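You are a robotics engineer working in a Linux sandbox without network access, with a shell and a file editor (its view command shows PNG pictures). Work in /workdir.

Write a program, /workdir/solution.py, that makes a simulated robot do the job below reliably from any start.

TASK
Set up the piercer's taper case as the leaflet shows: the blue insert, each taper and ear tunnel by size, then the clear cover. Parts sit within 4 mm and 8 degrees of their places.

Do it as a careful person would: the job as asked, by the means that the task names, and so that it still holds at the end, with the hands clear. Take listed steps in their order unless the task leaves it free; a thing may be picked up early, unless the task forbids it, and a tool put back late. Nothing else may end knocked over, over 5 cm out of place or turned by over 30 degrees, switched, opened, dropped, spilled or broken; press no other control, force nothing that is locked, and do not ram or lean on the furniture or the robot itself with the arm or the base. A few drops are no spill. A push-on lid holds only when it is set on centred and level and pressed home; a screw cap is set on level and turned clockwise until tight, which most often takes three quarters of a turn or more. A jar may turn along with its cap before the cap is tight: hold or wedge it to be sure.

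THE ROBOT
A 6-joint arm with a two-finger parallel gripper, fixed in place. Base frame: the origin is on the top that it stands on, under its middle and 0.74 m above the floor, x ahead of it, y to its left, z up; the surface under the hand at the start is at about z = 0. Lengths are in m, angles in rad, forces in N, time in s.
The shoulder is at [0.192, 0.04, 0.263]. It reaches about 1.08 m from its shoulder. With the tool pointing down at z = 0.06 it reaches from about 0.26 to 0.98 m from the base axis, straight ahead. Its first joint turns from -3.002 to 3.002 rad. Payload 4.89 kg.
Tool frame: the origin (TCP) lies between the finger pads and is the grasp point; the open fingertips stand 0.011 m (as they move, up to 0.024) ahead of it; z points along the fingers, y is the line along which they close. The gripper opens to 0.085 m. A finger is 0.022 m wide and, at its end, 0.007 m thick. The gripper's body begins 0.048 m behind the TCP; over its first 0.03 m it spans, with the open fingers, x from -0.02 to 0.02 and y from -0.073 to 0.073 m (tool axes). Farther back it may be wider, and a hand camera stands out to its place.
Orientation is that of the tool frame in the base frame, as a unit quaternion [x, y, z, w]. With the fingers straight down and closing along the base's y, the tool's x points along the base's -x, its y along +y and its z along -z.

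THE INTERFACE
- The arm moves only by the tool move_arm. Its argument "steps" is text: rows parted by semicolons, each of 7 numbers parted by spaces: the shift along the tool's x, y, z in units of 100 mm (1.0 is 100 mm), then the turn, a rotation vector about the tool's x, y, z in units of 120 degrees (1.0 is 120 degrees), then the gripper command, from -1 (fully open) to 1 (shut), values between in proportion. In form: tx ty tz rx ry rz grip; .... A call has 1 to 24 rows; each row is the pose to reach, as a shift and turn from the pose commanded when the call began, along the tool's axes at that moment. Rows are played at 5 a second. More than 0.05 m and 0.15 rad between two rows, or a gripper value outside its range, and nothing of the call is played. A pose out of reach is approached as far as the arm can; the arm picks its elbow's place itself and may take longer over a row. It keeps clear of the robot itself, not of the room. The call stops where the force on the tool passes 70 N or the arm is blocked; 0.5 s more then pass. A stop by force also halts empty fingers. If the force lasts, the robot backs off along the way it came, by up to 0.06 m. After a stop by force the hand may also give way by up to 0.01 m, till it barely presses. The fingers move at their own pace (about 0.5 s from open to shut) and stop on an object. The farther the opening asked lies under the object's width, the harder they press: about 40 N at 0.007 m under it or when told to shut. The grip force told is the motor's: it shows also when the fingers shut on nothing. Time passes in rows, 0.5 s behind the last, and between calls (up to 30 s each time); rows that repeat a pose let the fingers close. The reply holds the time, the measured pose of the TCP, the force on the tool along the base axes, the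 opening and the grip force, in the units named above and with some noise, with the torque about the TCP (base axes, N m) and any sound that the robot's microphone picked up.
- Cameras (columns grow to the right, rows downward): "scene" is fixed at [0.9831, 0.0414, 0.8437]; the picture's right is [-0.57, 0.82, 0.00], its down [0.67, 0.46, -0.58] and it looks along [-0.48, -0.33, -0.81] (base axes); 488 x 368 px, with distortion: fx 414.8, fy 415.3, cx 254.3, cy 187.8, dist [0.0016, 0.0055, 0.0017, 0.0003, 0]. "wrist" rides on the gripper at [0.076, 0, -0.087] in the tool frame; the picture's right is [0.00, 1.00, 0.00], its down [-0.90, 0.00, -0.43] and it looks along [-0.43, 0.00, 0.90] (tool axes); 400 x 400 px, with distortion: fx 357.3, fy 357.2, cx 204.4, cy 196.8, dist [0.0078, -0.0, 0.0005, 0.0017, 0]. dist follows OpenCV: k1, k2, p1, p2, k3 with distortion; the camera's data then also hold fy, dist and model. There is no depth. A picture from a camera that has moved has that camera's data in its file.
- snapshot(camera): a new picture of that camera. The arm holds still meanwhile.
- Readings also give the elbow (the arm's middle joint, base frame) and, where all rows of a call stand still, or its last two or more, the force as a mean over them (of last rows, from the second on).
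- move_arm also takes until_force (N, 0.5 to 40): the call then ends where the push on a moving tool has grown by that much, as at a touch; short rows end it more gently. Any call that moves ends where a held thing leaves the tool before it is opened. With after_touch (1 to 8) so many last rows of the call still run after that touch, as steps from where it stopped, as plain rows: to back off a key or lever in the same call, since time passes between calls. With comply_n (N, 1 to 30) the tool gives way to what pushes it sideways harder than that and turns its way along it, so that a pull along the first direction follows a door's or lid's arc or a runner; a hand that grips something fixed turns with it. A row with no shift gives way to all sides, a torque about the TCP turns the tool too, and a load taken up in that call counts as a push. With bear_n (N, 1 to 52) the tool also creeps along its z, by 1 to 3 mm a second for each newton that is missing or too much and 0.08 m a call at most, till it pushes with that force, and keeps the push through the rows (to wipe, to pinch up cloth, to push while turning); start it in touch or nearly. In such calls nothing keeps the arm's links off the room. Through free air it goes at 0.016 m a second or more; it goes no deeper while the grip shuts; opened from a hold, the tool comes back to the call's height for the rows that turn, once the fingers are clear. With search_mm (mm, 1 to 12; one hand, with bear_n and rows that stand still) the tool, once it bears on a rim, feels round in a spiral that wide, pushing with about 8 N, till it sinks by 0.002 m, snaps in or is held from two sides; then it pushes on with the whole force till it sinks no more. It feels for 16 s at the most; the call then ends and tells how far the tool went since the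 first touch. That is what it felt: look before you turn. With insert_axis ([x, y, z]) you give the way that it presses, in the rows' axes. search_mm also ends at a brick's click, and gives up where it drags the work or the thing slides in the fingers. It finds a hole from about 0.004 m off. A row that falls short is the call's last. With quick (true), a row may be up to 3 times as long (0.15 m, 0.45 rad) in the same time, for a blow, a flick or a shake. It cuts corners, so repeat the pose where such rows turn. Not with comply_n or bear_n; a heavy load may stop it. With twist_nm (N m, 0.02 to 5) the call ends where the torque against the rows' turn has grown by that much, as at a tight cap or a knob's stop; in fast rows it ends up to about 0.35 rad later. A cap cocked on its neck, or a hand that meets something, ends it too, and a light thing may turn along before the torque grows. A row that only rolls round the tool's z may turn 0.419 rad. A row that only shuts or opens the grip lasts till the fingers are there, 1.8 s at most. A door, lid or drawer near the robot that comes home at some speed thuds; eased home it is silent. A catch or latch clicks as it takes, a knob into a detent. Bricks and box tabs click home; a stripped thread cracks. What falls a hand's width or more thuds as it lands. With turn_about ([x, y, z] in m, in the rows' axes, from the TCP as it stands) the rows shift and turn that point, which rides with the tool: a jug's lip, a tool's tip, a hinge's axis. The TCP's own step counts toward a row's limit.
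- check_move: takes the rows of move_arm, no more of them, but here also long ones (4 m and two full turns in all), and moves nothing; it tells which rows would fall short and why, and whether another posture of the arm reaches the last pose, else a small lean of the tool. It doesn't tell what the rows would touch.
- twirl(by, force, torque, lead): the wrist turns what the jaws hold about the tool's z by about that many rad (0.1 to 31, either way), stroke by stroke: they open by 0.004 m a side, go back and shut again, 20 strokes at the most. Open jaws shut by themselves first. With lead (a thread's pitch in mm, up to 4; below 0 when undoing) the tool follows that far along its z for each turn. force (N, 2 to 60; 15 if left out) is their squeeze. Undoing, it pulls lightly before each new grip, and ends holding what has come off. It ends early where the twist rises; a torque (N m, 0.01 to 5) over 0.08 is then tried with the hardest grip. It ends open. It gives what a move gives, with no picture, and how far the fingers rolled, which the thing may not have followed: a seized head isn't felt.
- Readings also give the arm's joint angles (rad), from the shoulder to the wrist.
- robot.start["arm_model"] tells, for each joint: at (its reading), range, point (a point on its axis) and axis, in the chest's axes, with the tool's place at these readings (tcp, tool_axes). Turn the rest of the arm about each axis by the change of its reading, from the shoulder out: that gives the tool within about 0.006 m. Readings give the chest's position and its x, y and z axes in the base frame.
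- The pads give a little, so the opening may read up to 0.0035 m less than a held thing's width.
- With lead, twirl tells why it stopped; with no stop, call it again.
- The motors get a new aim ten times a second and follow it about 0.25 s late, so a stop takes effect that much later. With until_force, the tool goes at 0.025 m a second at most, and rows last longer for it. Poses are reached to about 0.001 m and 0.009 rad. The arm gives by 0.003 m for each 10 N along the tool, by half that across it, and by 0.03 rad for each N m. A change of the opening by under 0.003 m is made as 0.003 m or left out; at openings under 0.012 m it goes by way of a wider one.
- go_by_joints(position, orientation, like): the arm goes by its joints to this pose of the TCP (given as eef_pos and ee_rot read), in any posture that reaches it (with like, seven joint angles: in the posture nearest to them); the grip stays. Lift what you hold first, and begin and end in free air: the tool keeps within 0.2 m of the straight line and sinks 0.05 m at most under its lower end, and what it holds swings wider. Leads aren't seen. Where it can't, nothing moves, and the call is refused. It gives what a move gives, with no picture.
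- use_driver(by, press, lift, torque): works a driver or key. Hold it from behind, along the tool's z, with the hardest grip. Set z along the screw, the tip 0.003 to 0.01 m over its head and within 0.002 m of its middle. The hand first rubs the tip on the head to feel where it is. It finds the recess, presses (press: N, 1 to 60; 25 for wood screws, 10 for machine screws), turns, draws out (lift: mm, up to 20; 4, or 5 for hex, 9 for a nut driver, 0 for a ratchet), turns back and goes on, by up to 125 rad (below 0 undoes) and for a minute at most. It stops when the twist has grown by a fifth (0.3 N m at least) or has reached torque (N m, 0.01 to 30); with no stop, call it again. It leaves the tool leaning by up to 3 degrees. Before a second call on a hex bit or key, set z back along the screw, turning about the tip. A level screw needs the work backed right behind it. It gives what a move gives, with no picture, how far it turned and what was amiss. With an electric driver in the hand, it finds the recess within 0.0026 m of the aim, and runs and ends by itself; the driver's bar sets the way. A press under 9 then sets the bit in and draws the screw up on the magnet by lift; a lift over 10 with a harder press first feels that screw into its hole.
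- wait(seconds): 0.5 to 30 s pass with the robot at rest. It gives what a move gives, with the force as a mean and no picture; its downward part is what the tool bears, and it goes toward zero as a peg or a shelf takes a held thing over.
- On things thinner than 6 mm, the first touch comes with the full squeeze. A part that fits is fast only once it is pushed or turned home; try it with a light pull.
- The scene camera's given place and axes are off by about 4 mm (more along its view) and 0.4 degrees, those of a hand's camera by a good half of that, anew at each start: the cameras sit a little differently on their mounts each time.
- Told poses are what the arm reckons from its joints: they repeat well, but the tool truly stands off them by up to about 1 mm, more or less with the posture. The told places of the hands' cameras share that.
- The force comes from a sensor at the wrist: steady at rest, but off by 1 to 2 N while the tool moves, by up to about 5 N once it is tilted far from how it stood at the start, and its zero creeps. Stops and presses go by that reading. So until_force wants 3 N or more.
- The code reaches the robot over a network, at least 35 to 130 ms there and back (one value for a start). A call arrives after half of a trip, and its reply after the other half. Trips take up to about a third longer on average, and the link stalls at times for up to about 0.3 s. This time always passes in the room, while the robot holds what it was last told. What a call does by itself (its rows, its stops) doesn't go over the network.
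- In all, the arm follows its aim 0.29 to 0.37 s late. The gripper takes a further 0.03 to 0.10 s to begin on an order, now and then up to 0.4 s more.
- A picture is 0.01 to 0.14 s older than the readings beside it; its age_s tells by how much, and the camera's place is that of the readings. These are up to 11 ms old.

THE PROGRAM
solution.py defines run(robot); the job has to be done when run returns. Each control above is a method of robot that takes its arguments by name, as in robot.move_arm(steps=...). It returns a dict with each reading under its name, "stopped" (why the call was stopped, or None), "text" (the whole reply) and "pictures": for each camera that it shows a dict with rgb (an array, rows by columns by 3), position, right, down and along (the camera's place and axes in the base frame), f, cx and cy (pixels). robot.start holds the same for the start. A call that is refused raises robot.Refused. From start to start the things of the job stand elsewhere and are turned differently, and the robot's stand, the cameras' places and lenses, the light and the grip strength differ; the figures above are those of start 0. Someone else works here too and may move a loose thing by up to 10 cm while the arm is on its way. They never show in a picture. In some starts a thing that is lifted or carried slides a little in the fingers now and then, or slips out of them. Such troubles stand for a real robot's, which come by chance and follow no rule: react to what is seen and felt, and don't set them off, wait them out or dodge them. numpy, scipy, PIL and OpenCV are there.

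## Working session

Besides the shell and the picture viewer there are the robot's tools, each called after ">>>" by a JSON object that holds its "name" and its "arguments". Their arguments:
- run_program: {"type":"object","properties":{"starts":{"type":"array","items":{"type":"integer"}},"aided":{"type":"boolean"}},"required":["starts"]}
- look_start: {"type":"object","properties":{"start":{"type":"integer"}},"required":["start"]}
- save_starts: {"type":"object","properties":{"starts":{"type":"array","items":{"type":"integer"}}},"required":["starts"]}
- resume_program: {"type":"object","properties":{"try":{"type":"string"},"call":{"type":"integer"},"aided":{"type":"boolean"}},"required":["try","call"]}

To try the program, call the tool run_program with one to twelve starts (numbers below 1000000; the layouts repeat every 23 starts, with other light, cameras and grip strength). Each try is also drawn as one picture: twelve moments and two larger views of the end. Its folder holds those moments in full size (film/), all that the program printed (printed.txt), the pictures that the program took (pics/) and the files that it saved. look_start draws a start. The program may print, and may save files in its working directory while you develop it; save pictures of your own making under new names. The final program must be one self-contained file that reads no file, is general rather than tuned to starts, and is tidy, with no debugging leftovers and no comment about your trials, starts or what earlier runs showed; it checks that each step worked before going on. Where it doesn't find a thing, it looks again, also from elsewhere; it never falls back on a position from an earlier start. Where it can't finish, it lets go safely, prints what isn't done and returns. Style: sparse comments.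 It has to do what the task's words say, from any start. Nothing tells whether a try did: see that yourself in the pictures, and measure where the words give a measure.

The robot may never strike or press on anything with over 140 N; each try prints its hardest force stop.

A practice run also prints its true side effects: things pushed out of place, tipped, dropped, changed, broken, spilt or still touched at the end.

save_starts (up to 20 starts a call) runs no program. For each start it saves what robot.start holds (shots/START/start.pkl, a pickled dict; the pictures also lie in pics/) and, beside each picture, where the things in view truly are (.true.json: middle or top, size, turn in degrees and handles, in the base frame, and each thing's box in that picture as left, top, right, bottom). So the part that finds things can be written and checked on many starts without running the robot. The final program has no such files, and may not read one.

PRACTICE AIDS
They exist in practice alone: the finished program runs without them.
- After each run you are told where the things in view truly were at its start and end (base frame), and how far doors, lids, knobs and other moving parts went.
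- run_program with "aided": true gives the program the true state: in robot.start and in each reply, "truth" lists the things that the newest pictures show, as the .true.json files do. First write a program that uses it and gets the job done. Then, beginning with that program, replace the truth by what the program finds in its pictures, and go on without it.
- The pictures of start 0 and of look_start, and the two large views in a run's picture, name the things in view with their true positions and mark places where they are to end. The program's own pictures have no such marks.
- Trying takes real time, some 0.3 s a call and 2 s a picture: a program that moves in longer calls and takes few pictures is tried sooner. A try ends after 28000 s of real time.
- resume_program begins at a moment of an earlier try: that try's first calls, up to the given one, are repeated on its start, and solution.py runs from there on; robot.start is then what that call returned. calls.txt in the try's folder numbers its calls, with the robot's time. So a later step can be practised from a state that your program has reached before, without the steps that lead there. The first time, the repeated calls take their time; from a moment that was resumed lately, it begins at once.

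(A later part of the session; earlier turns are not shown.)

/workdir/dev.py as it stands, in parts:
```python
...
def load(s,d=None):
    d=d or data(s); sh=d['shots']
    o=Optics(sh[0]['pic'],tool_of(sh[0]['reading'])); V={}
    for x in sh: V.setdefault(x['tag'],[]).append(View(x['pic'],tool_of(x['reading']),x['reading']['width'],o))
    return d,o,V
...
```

```bash
cd /workdir && cat src/h_job.py
```

```text
# ---------------------------------------------------------------- the job

ATTEMPTS = 9
FINGERS = np.r_[corners(*hand_boxes(0.02)[0]), corners(*hand_boxes(0.02)[1])]
NUDGES = np.array([[0, 0], [0, 0], [1, 0], [-1, 0], [0, 0.7], [0, -0.7], [2, 0], [-2, 0]]) * MM


class Thing:
    """A part belongs at home in the frame of its guide."""

    def __init__(self, name, shape, guide=None, home=None):
        self.name, self.shape, self.guide = name, shape, guide
        self.home = guide and Frame(np.array(home, float), np.eye(3))
        self.frame, self.placed = None, False

    @property
    def goal(self):
        return self.guide.frame @ self.home

    @property
    def hull(self):
        return self.frame(self.shape.hull)

    @property
    def centre(self):
        return self.frame(self.shape.hull.mean(0))

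    def covers(self, place, margin):
        return np.all(np.abs(self.frame.inv()(np.r_[place[:2], 0])[:2]) < self.shape.high[:2] + margin)

    def at_home(self, frame):
        own = self.goal.inv() @ frame
        if isinstance(self.shape, Cover) and own.R[0, 0] < 0:
            own = own @ standing([0, 0], 0, np.pi)
        if self.shape.round:
            return np.abs(own.p).max() < 3 * MM and tilt(own) < 0.13
        foot = self.shape.hull[:8:2]
        return np.abs(own(foot) - foot).max() < 3 * MM


class Job:
    def __init__(self, robot):
        self.robot, self.arm = robot, Arm(robot)
        self.optics = Optics(robot.start["pictures"]["wrist"], self.arm.tool)
        self.leaflet = Thing("leaflet", Leaflet())
        self.board = Thing("board", Block((160, 104, 6), WARM, 1.8))
        self.rack = Thing("rack", Block((172, 116, 6), WARM, 0.6))
        self.case = Thing("case", Case())
        self.insert = Thing("insert", Insert(), self.case, [0, INSERT_ROW, FLOOR])
        self.cover = Thing("cover", Cover(), self.case, [0, 0, FLOOR])
        self.tapers = [Thing(f"{10 + 2 * i} mm taper", Taper(i), self.insert, [x, 0, 0]) for i, x in enumerate(COLUMNS)]
        self.tunnels = [Thing(f"{10 + 2 * i} mm ear tunnel", Tunnel(i), self.case, [x, PEG_ROW, FLOOR])
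                        for i, x in enumerate(COLUMNS)]
        self.parts = [self.insert, *self.tapers, *self.tunnels, self.cover]
        self.things = [self.leaflet, self.board, self.rack, self.case, *self.parts]
        self.load = self.held = self.spots = None
        self.whim, self.dice = 0.0, np.random.default_rng(0)

    # ------------------------------------------------------------ getting about

    def known(self, but=None):
        return [thing for thing in self.things if thing.frame is not None and thing not in (but, self.load)]

    def room(self, opening, but=None, load=False):
        skins, ceiling = [thing.frame(thing.shape.skin) for thing in self.known(but)], 0.29
        if self.leaflet.frame is not None:
            wall = grid(np.arange(0, 1.3, 0.03), [self.leaflet.hull[:, 1].min()], np.arange(0, 0.8, 0.03))
            skins, ceiling = [*skins, wall], 0.128
        loads = [self.held(self.load.shape.hull)] if load and self.load else []
        return Room(self.arm.kinematics, skins, ceiling, opening, loads)

    def choose(self, room, options, least, ample):
        """After a failure the costs are shaken, so that the next attempt differs."""
        return room.choose(((cost + self.whim * self.dice.random(), pose) for cost, pose in options), least, ample)

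    def lift(self):
        top = self.room(self.arm.width, load=True).lifted(self.arm.pose)
        if top.p[2] > self.arm.tool.p[2] + 5 * MM:
            self.arm.move(top)

    def travel(self, goal, opening=FULL_OPENING):
        """Goes over everything to a pose; an empty hand takes the opening on the way."""
        widest = self.arm.width if self.load else max(opening, self.arm.width)
        if not self.load and opening != self.arm.opening:
            self.lift()
            self.arm.opening = opening
        self.arm.move(*self.room(widest, load=True).route(self.arm.pose, goal))

    # ------------------------------------------------------------ looking

    def look(self):
        return View(self.robot.snapshot(camera="wrist")["pictures"]["wrist"], self.arm.tool, self.arm.width, self.optics)

    def look_from(self, options):
        """A view from the best of the poses, as a list that is empty where none can be reached."""
        room = self.room(self.arm.width if self.load else FULL_OPENING, load=True)
        options = [(cost, pose) for cost, pose in options if pose.p[2] > room.lifted(pose).p[2] - 0.02]
        try:
            pose = self.choose(room, options, 0.015, 0.03)
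        except Trouble:
            return []
        self.travel(pose)
        view = self.look()
        return [view.without([self.arm.tool(self.held(self.load.shape.hull))]) if self.load else view]

    def survey(self, yaw=-np.pi / 2):
        xs = np.linspace(0.2, 0.95, 6)
        places = [(x, -0.36, 0) for x in xs] + [(x, -0.12, 0) for x in xs[:0:-1]]
        return [view for place in places for view in self.look_from(viewpoints(place, 0.41, 0.3, yaw))]

    def inspect(self, thing, frame):
        """Two close views of a place."""
        target, yaw = frame(thing.shape.hull.mean(0)), self.arm.pose.yaw
        if thing is self.cover:
            yaw += wrap(2 * (heading(frame.R[:, 0]) - yaw)) / 2
        elif self.case.covers(target, 0):
            yaw = heading(self.case.frame.R[:, 1])
        return [view for slant in (0.16, 0.6)
                for view in self.look_from(viewpoints(target, thing.shape.viewing_height, slant, yaw))]

    def bare(self, views, thing, more=()):
        """The views without the things that would hide or mimic this one."""
        others = [other for other in self.known(thing) if other.shape.round or other in more
                  or (other, thing) == (self.insert, self.case)]
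        return [view.without([other.hull for other in others]) for view in views]

    # ------------------------------------------------------------ finding

    def floors(self, thing, place):
        """The heights on which a thing may rest at a place."""
        if thing.shape.round:
            under = [self.board, self.rack, self.case, self.insert, self.cover]
        else:
            under = [self.case] if thing.guide else []
        under = [other for other in under if other.frame is not None and other.covers(place, 0.012)]
        floors = [FLOOR if other is self.case else other.frame(other.shape.high)[2] for other in under]
        return floors if any(other.covers(place, -0.015) for other in under) else [0.0, *floors]

    def settle(self, thing, frame, views, reach):
        """The best fit near a frame."""
        shape, place = thing.shape, frame(thing.shape.hull.mean(0))
        floors = self.floors(thing, place)
        if shape.round:
            return settle_round(shape, frame(shape.middle * UP), views, floors, reach, tilt(frame) > 1)
        flips = (0, np.pi) if thing is self.insert and not thing.placed else (0,)
        seeds = [standing(place, floor, heading(frame.R[:, 0]) + flip) for floor in floors for flip in flips]
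        fit = best_of(settle_block(shape, seed, views, reach, (-1.5, 0, 1.5)) for seed in seeds)
        if thing.guide and len(views) > 1:
            free = refine(shape, fit.frame, facing(views, shape, fit.frame), [3] * 6, reaches=(4, 4, 3, 2, 1.5, 1.5))
            rise = (free.frame(shape.hull) - fit.frame(shape.hull))[:, 2].max()
            return free if rise > 3 * MM and free.quality > fit.quality else fit
        return fit

    def search(self, thing, views, wary=True):
        """Fits of a thing anywhere in the views, the likeliest first."""
        shape = thing.shape
        mimics = [self.leaflet] + [self.insert, self.case] * (wary and thing not in (self.case, self.insert))
        mimics += [self.board] * (thing is self.rack) + [self.rack] * (wary and thing is self.tunnels[-1])
        views = [view.without([corners(*STAND)]) for view in self.bare(views, thing, mimics)]
        if not shape.round:
            fits = [self.settle(thing, seed, views, 6 * MM) for seed in block_seeds(shape, views, 3)]
            yield from sorted(fits, key=lambda fit: -fit.quality)
            return
        before_wall = (CHART_PLACES - self.leaflet.frame.p[:2]) @ self.leaflet.frame.R[:2, 1] < 0
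        area = before_wall & (np.linalg.norm(CHART_PLACES, axis=2) < 1.12)
        fits = []
        for lying in (False, True):
            reach = (20 if lying and isinstance(shape, Taper) else 6) * MM
            fits += [settle_round(shape, place, views, self.floors(thing, place), reach, lying)
                     for place in round_seeds(shape, views, lying, area)]
            fits.sort(key=lambda fit: -fit.quality)
            while fits and fits[0].quality > shape.plain * (0.5 if lying else 1):
                best = fits[0]
                yield best
                fits = [fit for fit in fits if fit.frame and np.linalg.norm(fit.frame.p - best.frame.p) > 0.015]

    def guesses(self, thing, seen):
        """Where a thing may be: where it was, then close by, then anywhere."""
        if thing.frame is not None:
            centre = thing.centre * [1, 1, 0]
            yield thing.frame
            seen = seen + [view for yaw in (0, 2.1, 4.2) for view in
                           self.look_from(viewpoints(centre, 0.36, 0.35, slack_yaw(centre) - 2.1 + yaw))]
        for wary, yaw in ((True, None), (True, -np.pi / 2), (False, 0.0)):
            seen = seen if yaw is None else self.survey(yaw)
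            for fit in islice(self.search(thing, seen, wary), 4):
                if fit.quality > 0.5 * thing.shape.plain:
                    yield fit.frame

    def locate(self, thing, seen=()):
        best, plain = best_of([]), thing.shape.plain
        for guess in self.guesses(thing, list(seen)):
            fit = self.settle(thing, guess, self.bare(self.inspect(thing, guess), thing), 9 * MM)
            best = best_of([best, fit])
            if best.quality > plain:
                break
        if best.quality < 0.65 * plain:
            raise Lost(f"the {thing.name} was not found")
        self.update(thing, best.frame)

    def update(self, thing, frame):
        """Notes a thing's frame; the case and what is in it go together."""
        group = [other for other in self.known() if other.placed or other is self.case]
        if thing in (self.case, self.insert) and thing in group:
            change = frame @ thing.frame.inv()
            for other in group:
                other.frame = change @ other.frame
        thing.frame = frame

    def take_stock(self):
        for yaw in (-np.pi / 2, 0.0, -np.pi / 4):
            views = self.survey(yaw)
            for thing in (self.leaflet, self.case):
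                thing.frame = next(self.search(thing, views)).frame
            if self.calibrate():
                break
        else:
            raise Trouble("the case was not found")
        rounds = sorted(self.tapers + self.tunnels, key=lambda thing: (thing.shape.steel, thing in self.tapers))
        for thing in (self.leaflet, self.insert, self.board, self.rack, self.cover, *rounds):
            fit = next(self.search(thing, views), best_of([]))
            thing.frame = fit.frame if fit.quality > 0.5 * thing.shape.plain else None
        for thing in self.parts:
            if thing.frame is None or thing is self.tapers[-1]:
                self.locate(thing, views)
        outline = cv2.convexHull(np.float32([thing.centre[:2] for thing in self.parts]))
        self.spots = [spot for spot in grid(np.arange(0.3, 0.9, 0.02), np.arange(-0.4, 0.2, 0.02))
                      if cv2.pointPolygonTest(outline, spot, True) > -0.03]

    def calibrate(self):
        place, views = self.case.frame.p, []
        for turn, z in ((-2.4, 0.15), (-0.8, 0.15), (0.8, 0.15), (2.4, 0.15), (2.4, 0.125)):
            views += self.look_from((abs(off), Pose(place + z * UP, slack_yaw(place) + turn + off, 0))
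                                    for off in (0, -0.3, 0.3))
        mount = self.optics.mount
        fit = calibrate(self.case.shape, self.case.frame, views) if len(views) > 2 else best_of([])
        if fit.quality > 0.45:
            self.case.frame = fit.frame
            return True
        self.optics.mount, self.case.frame = mount, None
        return False

    # ------------------------------------------------------------ handling

    def track(self, thing, views, reach, spread):
        """Corrects a thing's frame; tells whether it is still about there."""
        views = self.bare(views, thing)
        turns = np.radians([0, -1.5, 1.5] if reach > 5 * MM else [0])
        rough = best_of(slide(thing.shape, thing.frame.moved(0, turn * UP), views, reach, MM) for turn in turns)
        fit = refine(thing.shape, rough.frame, views, spread, reaches=(3, 2, 1.5, 1.5))
        if fit.quality > thing.shape.faint:
            self.update(thing, fit.frame)
        return fit.quality > thing.shape.faint

    def pick(self, part):
        shape, opening = part.shape, part.shape.width + 0.011
        options = grasps(shape, part.frame)
        if shape.round:
            options = [(cost + 0.05 * abs(unwound(pose).yaw - self.arm.pose.yaw), pose) for cost, pose in options]
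        else:
            options = [(cost + 0.3 * abs(winding(setting(shape, pose.frame.inv() @ part.frame, part.goal, pose.yaw))), pose)
                       for cost, pose in options]
        grasp = self.choose(self.room(opening, but=part), options, -MM, 0.008)
        part.placed, before = False, part.frame
        above = grasp.shifted((part.hull[:, 2].max() - grasp.p[2] + 0.045) * UP)
        self.travel(self.room(opening).lifted(grasp), opening)
        self.arm.move(above)
        if not self.track(part, [self.look()], 3 * MM, LEVEL * (1.5, 1.5, 0, 0, 0, 0 if shape.round else 0.5)):
            raise Trouble(f"the {part.name} is no longer where it was")
        grasp = grasp.shifted(part.frame(shape.middle * UP) - before(shape.middle * UP))
        grasp = grasp._replace(yaw=grasp.yaw + (0 if shape.round else rotvec(part.frame.R @ before.R.T)[2]))
        self.arm.move(grasp._replace(p=np.r_[grasp.p[:2], above.p[2] - 0.015]))
        if self.arm.feel(grasp, 5, 0.004) and self.arm.tool.p[2] > grasp.p[2] + 2 * MM:
            raise Trouble(f"something is in the way at the {part.name}")
        self.arm.set_opening(shape.width - 0.008)
        self.load, self.held = part, gripped(shape, self.arm.tool.inv() @ part.frame)
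        if abs(self.arm.width - shape.width) > 2.5 * MM:
            self.release()
            raise Trouble(f"the {part.name} was not gripped")
        self.lift()

    @property
    def gripping(self):
        return self.load is not None and self.arm.width > self.arm.opening + 2 * MM

    def release(self):
        part = self.load
        if self.gripping:
            part.frame = self.arm.tool @ self.held
        self.load = None
        self.arm.set_opening(part.shape.width + 0.006)
        self.lift()

    def check_hold(self, view):
        """Corrects how the load sits in the fingers."""
        if not self.gripping:
            raise Trouble(f"the {self.load.name} slipped out")
        shape, tool = self.load.shape, self.arm.tool
        spread = (1, 0.3, 0.2, 0, 1, 0 if shape.round else 0.3)
        fit = refine(shape, tool @ self.held, [view], spread, tool.R, reaches=(3, 2, 1.5, 1.5))
        self.held = tool.inv() @ fit.frame

    def sight(self, part, reach, spread):
        """Looks at the load and its seat together; tells whether the seat is still about there."""
        view = self.look()
        self.check_hold(view)
        if part is not self.cover:
            view = view.without([self.arm.tool(self.held(part.shape.hull))])
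        return self.track(part.guide, [view], reach, spread)

    def seat(self, yaw, height=0.0):
        return setting(self.load.shape, self.held, self.load.goal, yaw).shifted(height * UP)

    def bring(self, part):
        """Carries a part to above its seat, and gives the yaw to set it in with."""
        shape = part.shape
        for _ in range(3):
            liked = heading(part.goal.R[:, 0]) + (np.pi / 2 if isinstance(shape, Tunnel) else np.pi)
            poses = [self.seat(liked + turn) for turn in np.arange(0, 2 * np.pi, np.pi / 36 if shape.round else np.pi)]
            options = [(abs(wrap(pose.yaw - liked) if shape.round else winding(pose)), pose) for pose in poses]
            yaw = self.choose(self.room(shape.width + 0.006), options, -2 * MM, 0.008).yaw
            self.travel(self.room(shape.width, load=True).lifted(self.seat(yaw)))
            if self.sight(part, 8 * MM, 2 * LEVEL):
                return yaw
            self.locate(self.insert if self.insert.placed else self.case)
        raise Trouble("the case keeps moving")

    def tuck(self, seat):
        """Dips a block in by one corner, slides that corner home and levels the block."""
        shape, block = self.load.shape, seat.frame @ self.held
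        corner = block(shape.high * [1, 1, 0])

        def tool(outward, height, across, along):
            turn = rot(block.R @ [-across / shape.size[1], along / shape.size[0], 0])
            shift = block.R @ [outward, outward, shape.depth + height]
            return Frame(corner + shift + turn @ (seat.p - corner), turn @ seat.frame.R)

        stages = np.array([[0, 6, 0, 0], [-2, 5, 6.5, 12], [-2, -3.5, 6.5, 12], [1, -3.5, 6.5, 12],
                           [1, -3.5, 0, 12], [0.5, -3.5, 0, 0]]) * MM
        for first, last in zip(stages, stages[1:]):
            rows = [tool(*stage) for stage in np.linspace(first, last, 5)[[1, 2, 3, 4, 4]]]
            self.arm.play(rows, until_force=10)

    def place(self, part):
        shape, yaw = part.shape, self.bring(part)
        for height, nudge in [(0.035, None)] + [(0.006, nudge) for nudge in NUDGES]:
            self.arm.move(self.seat(yaw, shape.depth + height))
            if not self.sight(part, 2 * MM, LEVEL * (1, 1, 0, 0, 0, 0.3)):
                raise Trouble("the case is no longer where it was")
            if nudge is None:
                continue
            seat = self.seat(yaw).shifted(spin(yaw)[:, :2] @ nudge)
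            if shape.round:
                self.arm.move(seat.shifted((shape.depth + 0.003) * UP))
            else:
                self.tuck(seat)
            self.arm.feel(seat, 4)
            if self.arm.tool.p[2] - seat.p[2] < shape.depth / 2:
                self.release()
                return
        raise Trouble(f"the {part.name} does not go in")

    def set_down(self):
        """Empties the hand; a load is stood on a free spot."""
        if self.gripping:
            shape = self.load.shape
            self.lift()
            room = self.room(shape.width + 0.012, load=True)
            gaps = room.tree.query(np.c_[self.spots, np.zeros(len(self.spots))])[0]
            costs = 20 * np.maximum(0, shape.hull[:, 0].max() + 0.07 - gaps)
            costs += np.linalg.norm(self.spots - self.arm.tool.p[:2], axis=1) + 3 * np.abs(np.hypot(*np.transpose(self.spots)) - 0.6)
            spots = [(costs[i], self.spots[i]) for i in np.argsort(costs)[:40:3]]
            pose = self.choose(room, set_downs(shape, self.held, spots, FINGERS), 0.0, 0.02)
            self.travel(room.lifted(pose))
            self.arm.move(pose.shifted(0.02 * UP))
            self.arm.feel(pose, 4)
            part = self.load
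            self.release()
            if shape.round and tilt(part.frame) < shape.steady:
                part.frame = standing(part.frame(shape.middle * UP), 0)
        elif self.load:
            self.release()
        self.lift()

    def seated(self, part, views):
        """Tells whether the views show a part in its place."""
        self.track(part.guide, views, 3 * MM, 2 * LEVEL)
        views = facing(self.bare(views, part), part.shape, part.goal)
        if part.shape.round:
            fit = refine(part.shape, part.goal, views, (1, 1, 0.5, 3, 3, 3), reaches=(3, 2, 1.5))
        else:
            fit = self.settle(part, part.goal, views, 3 * MM)
        part.placed = fit.quality > part.shape.faint and part.at_home(fit.frame)
        if part.placed:
            part.frame = fit.frame
        return part.placed

    def install(self, part):
        reason = f"the {part.name} does not stay in its place"
        for attempt in range(ATTEMPTS):
            try:
                self.set_down()
                if not (part.at_home(part.frame) and self.seated(part, self.inspect(part, part.goal))):
                    self.locate(part)
                    askew = tilt(part.frame) > 0.2
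                    self.pick(part)
                    if askew:
                        continue
                    self.place(part)
                if part.placed or self.seated(part, self.inspect(part, part.goal)):
                    self.whim = 0.0
                    return
            except Lost:
                raise
            except Trouble as trouble:
                reason, self.whim = str(trouble), 0.15 * attempt
        raise Trouble(reason)

    def review(self):
        """Looks the filled case over and gives the parts that are not in their places."""
        self.locate(self.insert)
        yaw = heading(self.case.frame.R[:, 1])
        views = [view for x in (-0.07, 0, 0.07)
                 for view in self.look_from(viewpoints(self.case.frame([x, 0, 0]), 0.24, 0.4, yaw))]
        return [part for part in self.parts[:-1] if not self.seated(part, views)]

    def work(self):
        self.take_stock()
        wanting = self.parts[:-1]
        for _ in range(3):
            for part in wanting:
                self.install(part)
            wanting = self.review()
            if not wanting:
                self.install(self.cover)
                return
        raise Trouble("parts keep coming out of their places")

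    def withdraw(self):
        for _ in range(2):
            try:
                self.set_down()
                self.arm.move(self.arm.pose.raised(0.2))
                return
            except Trouble:
                self.whim = 0.5


def run(robot):
    job = Job(robot)
    try:
        job.work()
        print("The case is set up.")
    except Trouble as trouble:
        print(f"Stopped, as {trouble}. Not in place:", ", ".join(part.name for part in job.parts if not part.placed))
    finally:
        job.withdraw()
```

```bash
cd /workdir && cat src/z_dev.py build.sh t7.py mkresume.py; cat dev.py; ls runs/012_start0 runs/012_start0/film | head -40
```

```text
# ======== dev logging
import pickle as _pk, time as _time, functools as _ft, traceback as _tb
_LOG = open('log.txt', 'w')
np.set_printoptions(precision=1, suppress=True, linewidth=200)
_S = dict(calls=0, truth={}, job=None, depth=0, shots=[])
def log(*a):
    print(f"[{_S['calls']}]" + ' ' * _S['depth'], *a, file=_LOG, flush=True)
def _key(t):
    n = t['name']; w = round(t['size'][0] * 1000)
    return {'taper': f'{w-2} mm taper', 'ear tunnel': f'{w-4} mm ear tunnel', 'taper case': 'case', 'taper insert': 'insert', 'case cover': 'cover', 'drip board': 'board', 'drying rack': 'rack'}.get(n, n)
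def _note(r):
    for t in r.get('truth', []) or []:
        k = _key(t); old = _S['truth'].get(k)
        if old and k != 'twine reel' and np.linalg.norm(np.subtract(old['centre'], t['centre'])) > 0.0025 and not (_S['job'] and _S['job'].load and _S['job'].load.name == k):
            log('TRUTH', k, 'moved', old['centre'], '->', t['centre'], 'tilt', t['tilt'])
        _S['truth'][k] = t
class _Robot:
    def __init__(s, r): s.r = r; s.start = r.start; s.Refused = r.Refused; _note(r.start)
    def __getattr__(s, n):
        def f(**k):
            _S['calls'] += 1; r = getattr(s.r, n)(**k); _note(r)
            if n == 'snapshot':
                j = _S['job']
                _S['shots'].append(dict(call=_S['calls'], pic=r['pictures'][k['camera']], tool=tuple(j.arm.tool), width=j.arm.width, mount=tuple(j.optics.mount), truth=dict(_S['truth']), stack=[x.name for x in _tb.extract_stack()][-8:-1],
                    placed=[t.name for t in j.things if t.placed], opening=j.arm.opening, spots=j.spots, load=j.load and j.load.name, held=j.load and tuple(j.held), frames={t.name: tuple(t.frame) for t in j.things if t.frame is not None}))
            elif r.get('stopped') and 'as much as was asked' in r['stopped']: pass
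            elif r.get('stopped') or 'out of reach' in r['text'] or not r['text'].startswith('time'):
                log('STOP', r.get('stopped'), '|', r['text'].split('time:')[0][:200].replace('\n', ' '), 'F', r.get('contact_force'), 'T', r.get('wrist_torque'))
            if 'sound' in r['text'] or 'heard' in r['text']: log('SOUND', [l for l in r['text'].split('\n') if 'sound' in l or 'heard' in l])
            return r
        return f
def _fr(thing, f):
    if f is None: return 'None'
    sh = thing.shape; top = sh.length if sh.round else sh.hull[:, 2].max(); c = f(top / 2 * UP)
    s = f"({c[0]*1e3:.1f},{c[1]*1e3:.1f},{c[2]*1e3:.1f}) " + (f"tilt {np.degrees(tilt(f)):.0f}" if sh.round else f"yaw {np.degrees(heading(f.R[:,0])):.1f} tilt {np.degrees(tilt(f)):.1f}")
    t = _S['truth'].get(thing.name)
    if t: s += f" err {(c - t['centre'])*1e3} true " + (f"tilt {t['tilt']}" if sh.round else f"yaw {t['yaw']} tilt {t['tilt']}")
    return s
def _po(p): return f"({p.p[0]*1e3:.1f},{p.p[1]*1e3:.1f},{p.p[2]*1e3:.1f}) yaw {np.degrees(p.yaw):.0f} lean {np.degrees(p.lean):.0f}"
def _wrap(cls, name, after=None, enter=False):
    if not hasattr(cls, name): return
    old = getattr(cls, name)
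    def new(self, *a, **k):
        if enter: log(name, *[x.name for x in a if isinstance(x, Thing)], f"t={_S['job'].arm.reading['time']} cpu={_time.process_time():.0f}"); _S['depth'] += 1
        try: r = old(self, *a, **k)
        except Trouble as e:
            if not getattr(e, 'told', 0): e.told = 1; log('TROUBLE in', name, ':', e)
            raise
        finally:
            if enter: _S['depth'] -= 1
        if after: after(self, r, *a, **k)
        return r
    setattr(cls, name, new)
for _n in ('install', 'take_stock', 'review', 'pick', 'place', 'survey'): _wrap(Job, _n, None, True)
_wrap(Job, 'set_down')
_wrap(Job, 'locate', lambda j, r, t, *a: log('located', t.name, _fr(t, t.frame)))
_wrap(Job, 'settle', lambda j, r, t, *a: t.guide and log(' settle', t.name, f'q {r.quality:.2f}', _fr(t, r.frame)))
_wrap(Job, 'calibrate', lambda j, r: log('calibrated', r, j.optics.mount.p * 1e3, _fr(j.case, j.case.frame)))
_wrap(Job, 'tuck', lambda j, r, s: log('tucked', j.arm.reading['contact_force'], j.arm.reading['wrist_torque']))
_wrap(Job, 'release', lambda j, r: log('released'))
_wrap(Job, 'seated', lambda j, r, t, *a: log('seated', t.name, r, f"q {_S['fit'].quality:.2f}", _fr(t, t.frame), 'off', (t.goal.inv() @ t.frame).p * 1e3))
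_wrap(Job, 'choose', lambda j, r, room, o, least, ample: least < 0.01 and log('chose', _po(r), f'gap {room.hand_gap(r)*1e3:.1f}'))
_wrap(Arm, 'feel', lambda a, r, pose, *x, **k: log('feel', r, 'off', (a.tool.p - pose.p) * 1e3, 'mrad', rotvec(pose.frame.R.T @ a.tool.R) * 1e3, 'F', a.reading['contact_force'], 'T', a.reading['wrist_torque']))
_wrap(Arm, 'set_opening', lambda a, r, o: log(f'opening {o*1e3:.1f} -> {a.width*1e3:.1f}', a.reading['grasp_force']))
_refine = refine
def refine(*a, **k):
    _S['fit'] = _refine(*a, **k); return _S['fit']
def _held(j): return f"{j.held.p*1e3} lean {np.degrees(upright_lean(j.load.shape, j.held)):.1f}"
_wrap(Job, 'track', lambda j, r, t, *a: log('track', t.name, r, f"q {_S['fit'].quality:.2f}", _fr(t, t.frame)))
_wrap(Job, 'check_hold', lambda j, r, *a: log('hold', f"q {_S['fit'].quality:.2f}", _held(j), f'w {j.arm.width*1e3:.1f}', _fr(j.load, j.arm.tool @ j.held)))
_search = Job.search
def _s(self, thing, *a, **k):
    for fit in _search(self, thing, *a, **k):
        log('search', thing.name, f'q {fit.quality:.2f}', _fr(thing, fit.frame), f'cpu={_time.process_time():.0f}'); yield fit
Job.search = _s
_init = Job.__init__
def _i(self, robot): _S['job'] = self; _init(self, robot)
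Job.__init__ = _i
_run = run
def run(robot):
    try: (_resumed if '_resumed' in globals() else _run)(_Robot(robot))
    except BaseException:
        log(_tb.format_exc()); raise
    finally:
        log('end', _S['job'].arm.reading['time'], f'cpu={_time.process_time():.0f}'); _pk.dump(_S['shots'], open('shots.pkl', 'wb'))
#!/bin/sh
cd /workdir
if [ "$1" = final ]; then cat src/[a-h]_*.py > solution.py; else cat src/[a-h]_*.py src/z_dev.py > solution.py; fi
python3 -c "import ast;ast.parse(open('solution.py').read())" && wc -l solution.py
from dev import *
X=shots(sys.argv[1]); calls=list(map(int,sys.argv[2:]))
ims=[cv2.resize(x['view'].rgb,None,fx=1.5,fy=1.5,interpolation=cv2.INTER_CUBIC) for x in X if x['call'] in calls]
mont(ims,3,'m.png')
# usage: mkresume.py runtag snapshotcall bodyfile ; resume at call snapshotcall-1 (a move)
import sys,pickle,glob,base64,subprocess,numpy as np
tag,call,body=sys.argv[1],int(sys.argv[2]),open(sys.argv[3]).read()
from dev import shots,rundir
X=shots(tag); x=[x for x in X if x['call']==call][0]
st=pickle.load(open('/workdir/shots/0/start.pkl','rb'))
L=lambda f:[np.asarray(a).tolist() for a in f]
state=dict(frames={k:L(f) for k,f in x['frames'].items()},mount=L(x['mount']),casts=L(X[0]['view'].optics.casts[:12]),load=x['load'],held=x['held'] and L(x['held']),
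  placed=x.get('placed',[]),opening=x.get('opening',x['width']-.008 if x['load'] else x['width']),spots=x.get('spots') and L(x['spots']),model=st['arm_model'],pic={k:np.asarray(st['pictures']['wrist'][k]).tolist() for k in ('position','right','down','along')})
subprocess.run(['./build.sh'])
open('solution.py','a').write(f'''
_STATE = {state!r}
def _resumed(robot):
    F = lambda f: Frame(*map(np.array, f)); s = _STATE
    robot.start = dict(robot.start, arm_model=s['model'], pictures=dict(wrist=s['pic'])); _S['calls'] = {call-1}
    j = Job(robot); j.optics.mount = F(s['mount']); j.optics.casts = s['casts']; j.arm.opening = s['opening']; j.spots = s['spots'] and list(np.array(s['spots']))
    for t in j.things:
        t.frame = F(s['frames'][t.name]) if t.name in s['frames'] else None; t.placed = t.name in s['placed']
        if t.name == s['load']: j.load, j.held = t, F(s['held'])
    T = {{t.name: t for t in j.things}}; a = j.arm
''' + ''.join('    '+l+'\n' for l in body.split('\n')))
print('resume',rundir(tag).split('/')[-1],'at',call-1)
import pickle,glob,sys,time,numpy as np,cv2
from mont import mont
from ds import data
import os
for f in ('a_head','b_arm','c_view','d_shape','e_fit','f_find','g_plan','h_job'):
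    if os.path.exists(f'/workdir/src/{f}.py'): exec(compile(open(f'/workdir/src/{f}.py').read(),f'/workdir/src/{f}.py','exec'))
np.set_printoptions(precision=2,suppress=True,linewidth=200)
S=(46,47,50,51,55,58,61,62,64,66)
def tool_of(r): return Frame(np.array(r['eef_pos']),Rotation.from_quat(r['ee_rot']).as_matrix())
def load(s,d=None):
    d=d or data(s); sh=d['shots']
    o=Optics(sh[0]['pic'],tool_of(sh[0]['reading'])); V={}
    for x in sh: V.setdefault(x['tag'],[]).append(View(x['pic'],tool_of(x['reading']),x['reading']['width'],o))
    return d,o,V
def gray(a,lo,hi): return cv2.cvtColor(np.clip((a-lo)/(hi-lo)*255,0,255).astype(np.uint8),cv2.COLOR_GRAY2RGB)
def level(x,y,z,yaw): return Frame(np.array([x,y,z],float),spin(yaw))
def tframe(t,shape):
    c=np.array(t['centre']); yaw=np.radians(t['yaw'])
    if not shape.round: return level(c[0],c[1],max(0,c[2]-t['size'][2]/2) if c[2]-t['size'][2]/2>.002 else 0,yaw)
    R=spin(yaw)@rot([0,np.radians(t['tilt']),0]); return Frame(c-R[:,2]*shape.length/2,R)
def overlay(view,items,centre=None,half=None,out=400):
    if centre is None: c=np.array([199.5,199.5]); half=200
    else: c=view.project(centre)
    k=out/(2*half); M=np.array([[k,0,out/2-k*c[0]],[0,k,out/2-k*c[1]]])
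    im=cv2.warpAffine(view.rgb,M,(out,out),flags=cv2.INTER_CUBIC)
    for shape,frame in items:
        tr=Trace(shape,frame,view)
        for p,kd,sh in zip(tr.pixels,tr.kinds,tr.shown):
            q=M@np.r_[p,1]
            if sh: cv2.circle(im,tuple(int(v*16) for v in q),18,[(255,255,0),(0,255,0),(255,0,0),(0,255,255),(255,0,255)][kd],-1,cv2.LINE_AA,4)
    return im
def ortho(view,frame,z,w,h,res):
    u=(np.arange(int(w/res))+.5)*res-w/2; v=h/2-(np.arange(int(h/res))+.5)*res
    U,Vv=np.meshgrid(u,v); uv=view.project(frame(np.stack([U,Vv,0*U+z],-1)))
    return cv2.remap(view.rgb/(view.optics.cast*view.level).astype(np.float32),uv.astype(np.float32),None,cv2.INTER_CUBIC),view.shows(uv)
def calibrated(s,fresh=False):
    d,o,V=load(s); C=Case(); f=tframe(d['truth']['taper case'],C); v=V['taper case']
    if os.path.exists(f'cache/{s}.pkl') and not fresh:
        m,f,q=pickle.load(open(f'cache/{s}.pkl','rb')); o.mount=Frame(*m); f=Frame(*f)
    else:
        f,q=calibrate(C,f,v); pickle.dump((tuple(o.mount),tuple(f),q),open(f'cache/{s}.pkl','wb'))
    return d,o,V,f,q
def rundir(tag): return sorted(glob.glob(f'/workdir/runs/*{tag}'))[-1]
def shots(tag):
    S=pickle.load(open(rundir(tag)+'/shots.pkl','rb'))
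    o=Optics(S[0]['pic'],Frame(*S[0]['tool'])); o.mount=Frame(*S[-1]['mount'])
    for x in S:
        x['view']=View(x['pic'],Frame(*x['tool']),x['width'],o); x['frames']={k:Frame(*f) for k,f in x['frames'].items()}
    return S
class _R: pass
def job_at(S,k=-1):
    r=_R(); r.start=pickle.load(open('/workdir/shots/0/start.pkl','rb')); j=Job(r); j.optics=S[0]['view'].optics
    for t in j.things: t.frame=S[k]['frames'].get(t.name)
    return j
def key(t):
    n = t['name']; w = round(t['size'][0] * 1000)
    return {'taper': f'{w-2} mm taper', 'ear tunnel': f'{w-4} mm ear tunnel', 'taper case': 'case', 'taper insert': 'insert', 'case cover': 'cover', 'drip board': 'board', 'drying rack': 'rack'}.get(n, n)
runs/012_start0:
calls.txt
film
film.png
log.txt
pics
printed.txt
shots.pkl
solution.py

runs/012_start0/film:
00_0s.png
01_24s.png
02_51s.png
03_96s.png
04_115s.png
05_147s.png
06_174s.png
07_220s.png
08_264s.png
09_326s.png
10_386s.png
11_455s.png
```

```bash
cd /workdir && wc runs/012_*/log.txt; head -90 runs/012_start1/log.txt | cut -c1-220
```

```text
  241  3683 19902 runs/012_start0/log.txt
  463  7497 40199 runs/012_start1/log.txt
  212  3300 17781 runs/012_start2/log.txt
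  172  2575 13982 runs/012_start9/log.txt
 1088 17055 91864 total
[0] take_stock t=0.0 cpu=1
[0]  survey t=0.0 cpu=1
[23]  search leaflet q 0.51 (717.3,-463.9,132.5) yaw 178.6 tilt 0.0 err [-3.7  3.1 -0.5] true yaw 178.0 tilt 0 cpu=4
[23]  search case q 0.45 (606.8,-57.3,7.0) yaw 108.4 tilt 0.0 err [-2.2  2.7 -0. ] true yaw 108.0 tilt 0 cpu=6
[33]  calibrated True [   1.3  -29.9 -113.2] (609.2,-59.7,7.0) yaw 108.4 tilt 0.0 err [ 0.2  0.3 -0. ] true yaw 108.0 tilt 0
[33]  search leaflet q 0.54 (718.2,-467.0,132.5) yaw 178.5 tilt 0.0 err [-2.8  0.  -0.5] true yaw 178.0 tilt 0 cpu=12
[33]   settle insert q 0.93 (621.1,-285.2,7.5) yaw -169.4 tilt 0.0 err [ 0.1  0.8 -0.5] true yaw -169.0 tilt 0
[33]   settle insert q 0.67 (655.8,-278.9,7.5) yaw -169.3 tilt 0.0 err [34.8  7.1 -0.5] true yaw -169.0 tilt 0
[33]   settle insert q 0.72 (586.3,-291.6,7.5) yaw -169.4 tilt 0.0 err [-34.7  -5.6  -0.5] true yaw -169.0 tilt 0
[33]  search insert q 0.93 (621.1,-285.2,7.5) yaw -169.4 tilt 0.0 err [ 0.1  0.8 -0.5] true yaw -169.0 tilt 0 cpu=15
[33]  search board q 0.82 (332.0,-143.1,3.0) yaw 20.1 tilt 0.0 err [-0.   0.9  0. ] true yaw -160.0 tilt 0 cpu=17
[33]  search rack q 0.50 (812.8,-167.7,3.0) yaw 1.3 tilt 0.0 err [-0.2  1.3 -6. ] true yaw -179.0 tilt 0 cpu=18
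[33]   settle cover q 0.63 (331.9,-328.2,58.0) yaw 166.3 tilt 0.0 err [-0.1 -0.2  0. ] true yaw 166.0 tilt 0
[33]   settle cover q 0.29 (355.9,-333.9,58.0) yaw 166.3 tilt 0.0 err [23.9 -5.9  0. ] true yaw 166.0 tilt 0
[33]   settle cover q 0.31 (305.7,-321.6,58.0) yaw 166.3 tilt 0.0 err [-26.3   6.4   0. ] true yaw 166.0 tilt 0
[33]  search cover q 0.63 (331.9,-328.2,58.0) yaw 166.3 tilt 0.0 err [-0.1 -0.2  0. ] true yaw 166.0 tilt 0 cpu=20
[33]  search 10 mm ear tunnel q 0.56 (338.5,-171.4,17.2) tilt 28 err [-2.5 -2.4  3.2] true tilt 0 cpu=20
[33]  search 12 mm ear tunnel q 0.59 (417.5,-96.0,8.0) tilt 98 err [-1.5 -0.   1. ] true tilt 90 cpu=22
[33]  search 14 mm ear tunnel q 0.56 (282.4,-166.8,16.2) tilt 10 err [ 0.4 -0.8  2.2] true tilt 0 cpu=23
[33]  search 16 mm ear tunnel q 0.70 (312.7,-226.6,9.4) tilt 89 err [-0.3  0.4  0.4] true tilt 90 cpu=25
[33]  search 18 mm ear tunnel q 0.59 (422.3,-174.8,11.0) tilt 23 err [0.3 0.2 0. ] true tilt 21 cpu=26
[33]  search 10 mm taper q 0.36 (812.1,-138.5,40.6) tilt 0 err [ 0.1  1.5 -0.4] true tilt 0 cpu=26
[33]  search 12 mm taper q 0.37 (757.2,-197.9,42.0) tilt 0 err [-0.8  1.1  0. ] true tilt 0 cpu=26
[33]  search 14 mm taper q 0.38 (869.4,-195.4,43.1) tilt 2 err [ 0.4  0.6 -0.9] true tilt 0 cpu=26
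[33]  search 16 mm taper q 0.53 (867.9,-137.3,45.0) tilt 1 err [-0.1  0.7 -0. ] true tilt 0 cpu=27
[33]  search 18 mm taper q 0.47 (813.3,-196.7,46.2) tilt 0 err [-0.7  1.3 -0.8] true tilt 0 cpu=27
[33]  search 20 mm ear tunnel q 0.39 (934.3,-397.0,8.0) tilt 0 err [ 517.3 -462.     0. ] true tilt 0 cpu=29
[33]  search 20 mm taper q 0.51 (741.6,-51.8,41.6) tilt 0 err [-0.4  0.2 -0.4] true tilt 0 cpu=30
[37]   settle 20 mm taper q 0.59 (741.5,-51.8,41.6) tilt 0 err [-0.5  0.2 -0.4] true tilt 0
[37]  located 20 mm taper (741.5,-51.8,41.6) tilt 0 err [-0.5  0.2 -0.4] true tilt 0
[37] install insert t=78.6 cpu=30
[42]   settle insert q 0.90 (621.4,-285.6,7.5) yaw -169.4 tilt 0.0 err [ 0.4  0.4 -0.5] true yaw -169.0 tilt 0
[42]  located insert (621.4,-285.6,7.5) yaw -169.4 tilt 0.0 err [ 0.4  0.4 -0.5] true yaw -169.0 tilt 0
[42]  pick insert t=92.7 cpu=31
[42]   chose (621.4,-285.6,29.5) yaw 11 lean 0 gap 21.6
[46]   track insert True q 0.89 (621.8,-285.6,7.5) yaw -169.4 tilt 0.0 err [ 0.8  0.4 -0.5] true yaw -169.0 tilt 0
[48]   feel False off [-0.  -0.5 -0.5] mrad [2.  0.2 2.6] F [0.6, -1.0, 0.1] T [0.17, 0.05, 0.01]
[49]   opening 30.0 -> 38.0 39.9
[50]  place insert t=109.5 cpu=31
[50]   chose (588.3,-66.4,33.2) yaw -72 lean -0 gap 6.5
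[52]   hold q 0.62 [-0.2 -0.  29.4] lean -0.1 w 38.0 (588.4,-67.2,135.2) yaw 108.4 tilt 0.1 err [ 0.4 -1.2  0.2] true yaw 108.0 tilt 0
[52]   track case True q 0.84 (608.8,-59.8,7.0) yaw 108.4 tilt 0.0 err [-0.2  0.2 -0. ] true yaw 108.0 tilt 0
[54]   hold q 0.70 [-0.3 -0.1 29.5] lean 0.1 w 38.0 (587.5,-66.7,51.8) yaw 108.4 tilt 0.1 err [ 0.5 -0.7 -0.2] true yaw 108.0 tilt 0
[54]   track case True q 0.80 (609.3,-59.7,7.0) yaw 108.4 tilt 0.0 err [ 0.3  0.3 -0. ] true yaw 108.0 tilt 0
[56]   hold q 0.81 [-0.3 -0.  29.7] lean -0.1 w 38.0 (588.6,-67.2,22.3) yaw 108.4 tilt 0.1 err [ 0.6 -1.2 -0.7] true yaw 108.0 tilt 0
[56]   track case True q 0.77 (609.6,-60.2,7.0) yaw 108.3 tilt 0.0 err [ 0.6 -0.2 -0. ] true yaw 108.0 tilt 0
[61]   tucked [-1.6, -1.2, 0.3] [-0.09, -0.03, 0.13]
[62]   feel True off [-0.4  0.7  1.8] mrad [ 1.6 -3.5  0.8] F [1.7, -1.5, -0.1] T [0.26, 0.18, 0.0]
[63]   opening 44.0 -> 44.4 0.0
[64]   released
[68]  track case True q 0.71 (608.0,-58.1,7.0) yaw 108.5 tilt 0.0 err [ 0.  -0.1 -0. ] true yaw 108.0 tilt 0
[68]   settle insert q 0.81 (587.2,-65.9,11.5) yaw 108.5 tilt 0.0 err [-0.8  0.1 -2.5] true yaw 108.0 tilt 0
[68]  seated insert True q 0.82 (587.2,-65.9,11.5) yaw 108.5 tilt 0.0 err [-0.8  0.1 -2.5] true yaw 108.0 tilt 0 off [-0.8  0.2  0. ]
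[68] install 10 mm taper t=135.5 cpu=32
[72]   settle 10 mm taper q 0.56 (812.1,-139.7,40.6) tilt 0 err [ 0.1  0.3 -0.4] true tilt 0
[72]  located 10 mm taper (812.1,-139.7,40.6) tilt 0 err [ 0.1  0.3 -0.4] true tilt 0
[72]  pick 10 mm taper t=140.3 cpu=32
[72]   chose (812.1,-139.7,47.5) yaw -135 lean 0 gap 14.6
[75]   track 10 mm taper True q 0.55 (811.9,-140.0,40.6) tilt 0 err [-0.1  0.  -0.4] true tilt 0
[77]   feel False off [-0.2 -0.6  0. ] mrad [-1.5  3.7  4. ] F [0.0, -1.1, 0.6] T [0.19, -0.02, 0.0]
[78]   opening 3.7 -> 11.5 29.8
[79]  place 10 mm taper t=152.4 cpu=32
[79]   chose (615.3,-149.9,45.6) yaw -72 lean -0 gap 34.7
[81]   hold q 0.33 [-0.6 -0.  41.6] lean -0.7 w 11.5 (615.5,-150.6,163.7) tilt 1 err [ 0.5 -0.6 -0.3] true tilt 1
[81]   track insert True q 0.81 (587.9,-66.5,11.5) yaw 108.4 tilt 0.0 err [-0.1 -0.5 -2.5] true yaw 108.0 tilt 0
[83]   hold q 0.34 [-0.7 -0.  41.6] lean -0.8 w 11.5 (616.1,-149.8,88.8) tilt 0 err [ 0.1 -0.8 -0.2] true tilt 1
[83]   track insert True q 0.78 (588.3,-66.9,11.5) yaw 108.4 tilt 0.0 err [ 0.3 -0.9 -2.5] true yaw 108.0 tilt 0
[85]   hold q 0.36 [-0.8 -0.  41.6] lean -1.0 w 11.5 (616.1,-150.1,59.1) tilt 0 err [ 0.1 -1.1  0.1] true tilt 1
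[85]   track insert True q 0.74 (588.2,-66.9,11.5) yaw 108.3 tilt 0.0 err [ 0.2 -0.9 -2.5] true yaw 108.0 tilt 0
[87]   feel False off [0.6 0.4 0.7] mrad [ 0.5 -2.8 -1.7] F [0.7, -0.2, 2.6] T [0.03, 0.12, 0.01]
[88]   opening 17.7 -> 17.9 0.1
[89]   released
[93]  track insert True q 0.78 (587.0,-65.4,11.5) yaw 108.3 tilt 0.0 err [-1.   0.6 -2.5] true yaw 108.0 tilt 0
[93]  seated 10 mm taper True q 0.45 (615.7,-148.9,38.7) tilt 2 err [-0.3  0.1 -0.3] true tilt 0 off [-0.3  0.   0. ]
[93] install 12 mm taper t=172.2 cpu=33
[97]   settle 12 mm taper q 0.57 (757.9,-198.8,42.0) tilt 0 err [-0.1  0.2  0. ] true tilt 0
[97]  located 12 mm taper (757.9,-198.8,42.0) tilt 0 err [-0.1  0.2  0. ] true tilt 0
[97]  pick 12 mm taper t=176.7 cpu=33
[97]   chose (757.9,-198.8,47.5) yaw -165 lean 0 gap 29.1
[100]   track 12 mm taper True q 0.52 (757.1,-199.2,42.0) tilt 0 err [-0.9 -0.2  0. ] true tilt 0
[102]   feel False off [0.3 0.3 0. ] mrad [-2.5  3.7 -3. ] F [1.1, -0.4, -0.2] T [0.07, 0.14, 0.01]
[103]   opening 5.7 -> 13.6 30.1
[104]  place 12 mm taper t=189.4 cpu=34
[104]   chose (604.5,-118.2,45.5) yaw -72 lean -0 gap 12.8
[106]   hold q 0.36 [-1.2  0.1 41.5] lean -0.7 w 13.6 (605.0,-118.6,164.2) tilt 1 err [-0.  -1.6 -0.8] true tilt 1
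[106]   track insert True q 0.81 (587.9,-66.5,11.5) yaw 108.4 tilt 0.0 err [-0.1 -0.5 -2.5] true yaw 108.0 tilt 0
[108]   hold q 0.35 [-1.3  0.1 41.5] lean -0.9 w 13.6 (606.3,-118.8,90.0) tilt 0 err [ 0.3 -0.8  0. ] true tilt 0
[108]   track insert True q 0.77 (588.3,-66.8,11.5) yaw 108.4 tilt 0.0 err [ 0.3 -0.8 -2.5] true yaw 108.0 tilt 0
[110]   hold q 0.32 [-1.3  0.2 41.5] lean -0.8 w 13.6 (605.7,-120.4,60.6) tilt 0 err [ 0.7 -0.4 -0.4] true tilt 1
[110]   track insert True q 0.72 (588.2,-66.4,11.5) yaw 108.5 tilt 0.0 err [ 0.2 -0.4 -2.5] true yaw 108.0 tilt 0
```

```bash
cd /workdir && for s in 0 2 9; do echo == $s; sed -n '/place insert/,/seated insert/p' runs/012_start$s/log.txt | cut -c1-200; done; sed -n '55,66p' runs/012_start1/calls.txt | cut -c1-400; grep -n -i "insert" runs/012_start1/printed.txt | head; cat runs/007_start0/printed.txt | cut -c1-250 | head -60
```

```text
== 0
[50]  place insert t=106.6 cpu=29
[50]   chose (565.1,-226.9,34.1) yaw -6 lean 0 gap 6.5
[52]   hold q 0.62 [-0.4  0.1 30.3] lean -0.0 w 38.0 (565.9,-227.0,135.2) yaw 174.3 tilt 0.2 err [0.9 0.  0.2] true yaw 174.0 tilt 0
[52]   track case True q 0.80 (567.2,-205.1,7.0) yaw 174.3 tilt 0.0 err [-0.8 -0.1 -0. ] true yaw 174.0 tilt 0
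[54]   hold q 0.72 [-0.5 -0.  30.5] lean -0.1 w 38.0 (565.2,-226.7,50.8) yaw 174.3 tilt 0.3 err [ 0.2  0.3 -1.2] true yaw 174.0 tilt 0
[54]   track case True q 0.81 (567.1,-204.8,7.0) yaw 174.3 tilt 0.0 err [-0.9  0.2 -0. ] true yaw 174.0 tilt 0
[56]   hold q 0.83 [-0.4 -0.  30.5] lean -0.2 w 38.0 (564.9,-226.9,23.0) yaw 174.3 tilt 0.3 err [-0.1  0.1 -0. ] true yaw 174.0 tilt 0
[56]   track case True q 0.75 (567.2,-204.8,7.0) yaw 174.3 tilt 0.0 err [-0.8  0.2 -0. ] true yaw 174.0 tilt 0
[61]   tucked [0.9, 0.1, 1.0] [-0.09, -0.28, 0.04]
[62]   feel True off [-0.4 -0.3  1.6] mrad [ 0.2 -0.2  2.6] F [3.0, -0.9, -0.4] T [0.01, 0.32, -0.02]
[63]   opening 44.0 -> 44.5 0.1
[64]   released
[68]  track case True q 0.75 (565.9,-205.3,7.0) yaw 174.3 tilt 0.0 err [-0.1 -0.3 -0. ] true yaw 174.0 tilt 0
[68]   settle insert q 0.83 (563.7,-227.6,11.5) yaw 174.1 tilt 0.0 err [-0.3 -0.6 -2.5] true yaw 174.0 tilt 0
[68]  seated insert True q 0.84 (563.7,-227.6,11.5) yaw 174.1 tilt 0.0 err [-0.3 -0.6 -2.5] true yaw 174.0 tilt 0 off [-0.   0.5  0. ]
== 2
[50]  place insert t=108.9 cpu=32
[50]   chose (692.1,-220.4,33.3) yaw 0 lean -0 gap 6.5
[52]   hold q 0.58 [-0.5 -0.  29.5] lean -0.5 w 38.1 (692.7,-220.2,136.7) yaw -179.6 tilt 0.4 err [ 0.7 -0.2 -0.3] true yaw -180.0 tilt 0
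[52]   track case True q 0.77 (692.1,-198.5,7.0) yaw -179.8 tilt 0.0 err [ 0.1 -0.5 -0. ] true yaw -180.0 tilt 0
[54]   hold q 0.66 [-0.6 -0.1 29.7] lean -0.6 w 38.1 (692.2,-221.2,51.8) yaw -179.5 tilt 0.3 err [ 1.2 -0.2 -0.2] true yaw -180.0 tilt 0
[54]   track case True q 0.78 (692.1,-198.1,7.0) yaw -179.8 tilt 0.0 err [ 0.1 -0.1 -0. ] true yaw -180.0 tilt 0
[56]   hold q 0.79 [-0.6 -0.  29.8] lean -0.7 w 38.1 (692.0,-219.6,22.2) yaw -179.6 tilt 0.3 err [ 1.  -0.6 -0.8] true yaw -180.0 tilt 0
[56]   track case True q 0.71 (692.3,-198.0,7.0) yaw -179.7 tilt 0.0 err [ 0.3 -0.  -0. ] true yaw -180.0 tilt 0
[61]   tucked [-2.0, 0.7, 2.9] [-0.03, -0.28, -0.04]
[62]   feel True off [-0.4 -0.3  2. ] mrad [-2.   0.  -2.9] F [-0.1, 0.1, -0.8] T [-0.16, -0.32, 0.08]
[63]   opening 44.0 -> 44.5 0.1
[64]   released
[68]  track case True q 0.74 (690.4,-198.7,7.0) yaw -179.8 tilt 0.0 err [ 0.4 -0.7 -0. ] true yaw -180.0 tilt 0
[68]   settle insert q 0.82 (691.5,-221.2,11.5) yaw -179.6 tilt 0.0 err [ 0.5 -1.2 -2.5] true yaw -180.0 tilt 0
[68]  seated insert True q 0.83 (691.5,-221.2,11.5) yaw -179.6 tilt 0.0 err [ 0.5 -1.2 -2.5] true yaw -180.0 tilt 0 off [-1.   0.5  0. ]
== 9
[49]  place insert t=114.3 cpu=37
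[49]   chose (623.8,-186.4,33.8) yaw -118 lean 0 gap 6.5
[51]   hold q 0.68 [-1.1  0.1 30. ] lean -0.0 w 38.2 (623.7,-187.3,134.3) yaw 62.5 tilt 0.5 err [-0.3 -0.3 -0.7] true yaw 62.0 tilt 0
[51]   track case True q 0.77 (642.9,-197.3,7.0) yaw 62.2 tilt 0.0 err [-0.1 -0.3  0. ] true yaw 62.0 tilt 0
[53]   hold q 0.72 [-1.1  0.  30. ] lean 0.1 w 38.2 (623.8,-187.0,51.8) yaw 61.9 tilt 0.2 err [-0.2 -1.  -0.2] true yaw 62.0 tilt 0
[53]   track case True q 0.78 (643.4,-197.7,7.0) yaw 62.1 tilt 0.0 err [ 0.4 -0.7  0. ] true yaw 62.0 tilt 0
[55]   hold q 0.83 [-0.9  0.1 30.1] lean -0.1 w 38.2 (624.2,-186.9,22.8) yaw 61.9 tilt 0.1 err [ 0.2 -0.9 -0.2] true yaw 62.0 tilt 0
[55]   track case True q 0.77 (643.2,-197.4,7.0) yaw 62.1 tilt 0.0 err [ 0.2 -0.4  0. ] true yaw 62.0 tilt 0
[60]   tucked [0.6, 1.0, 0.2] [-0.16, 0.2, -0.03]
[61]   feel True off [0.1 0.4 1.1] mrad [2.4 2.5 4. ] F [1.3, -0.7, -2.1] T [0.05, 0.07, 0.0]
[62]   opening 44.0 -> 44.3 0.0
[63]   released
[67]  track case True q 0.77 (643.1,-195.9,7.0) yaw 62.1 tilt 0.0 err [0.1 0.1 0. ] true yaw 62.0 tilt 0
[67]   settle insert q 0.85 (623.3,-185.7,11.5) yaw 62.0 tilt 0.0 err [-0.7  0.3 -1.5] true yaw 62.0 tilt 0
[67]  seated insert True q 0.85 (623.3,-185.7,11.5) yaw 62.0 tilt 0.0 err [-0.7  0.3 -1.5] true yaw 62.0 tilt 0 off [-0.3  0.3  0. ]
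55 116.0 s move_arm
56 116.2 s snapshot
57 118.0 s move_arm
58 119.7 s move_arm
59 121.5 s move_arm
60 123.2 s move_arm
61 124.9 s move_arm
62 126.2 s move_arm
63 127.7 s move_arm
64 129.3 s move_arm
65 133.2 s move_arm
66 133.3 s snapshot
```

```bash
cd /workdir && python3 t7.py 012_start1 56 66 68 && python3 -c "
import json,glob
f=sorted(glob.glob('shots/1/pics/*true.json'))[0]
for t in json.load(open(f)) if isinstance(json.load(open(f)),list) else json.load(open(f)).items(): print(t)
" | cut -c1-400 | head -30
```

```text
('time_s', 0.0)
('things', [{'name': 'taper case', 'centre': [0.609, -0.06, 0.007], 'size': [0.242, 0.116, 0.014], 'yaw': 108.0, 'tilt': 0, 'foot_top_z': [0.0, 0.014], 'box': [236, 176, 336, 282]}, {'name': 'taper insert', 'centre': [0.621, -0.286, 0.008], 'size': [0.214, 0.038, 0.015], 'yaw': -169.0, 'tilt': 0, 'foot_top_z': [0.0, 0.015], 'box': [208, 122, 287, 175]}, {'name': 'taper', 'centre': [0.812, -0.14, 0
```

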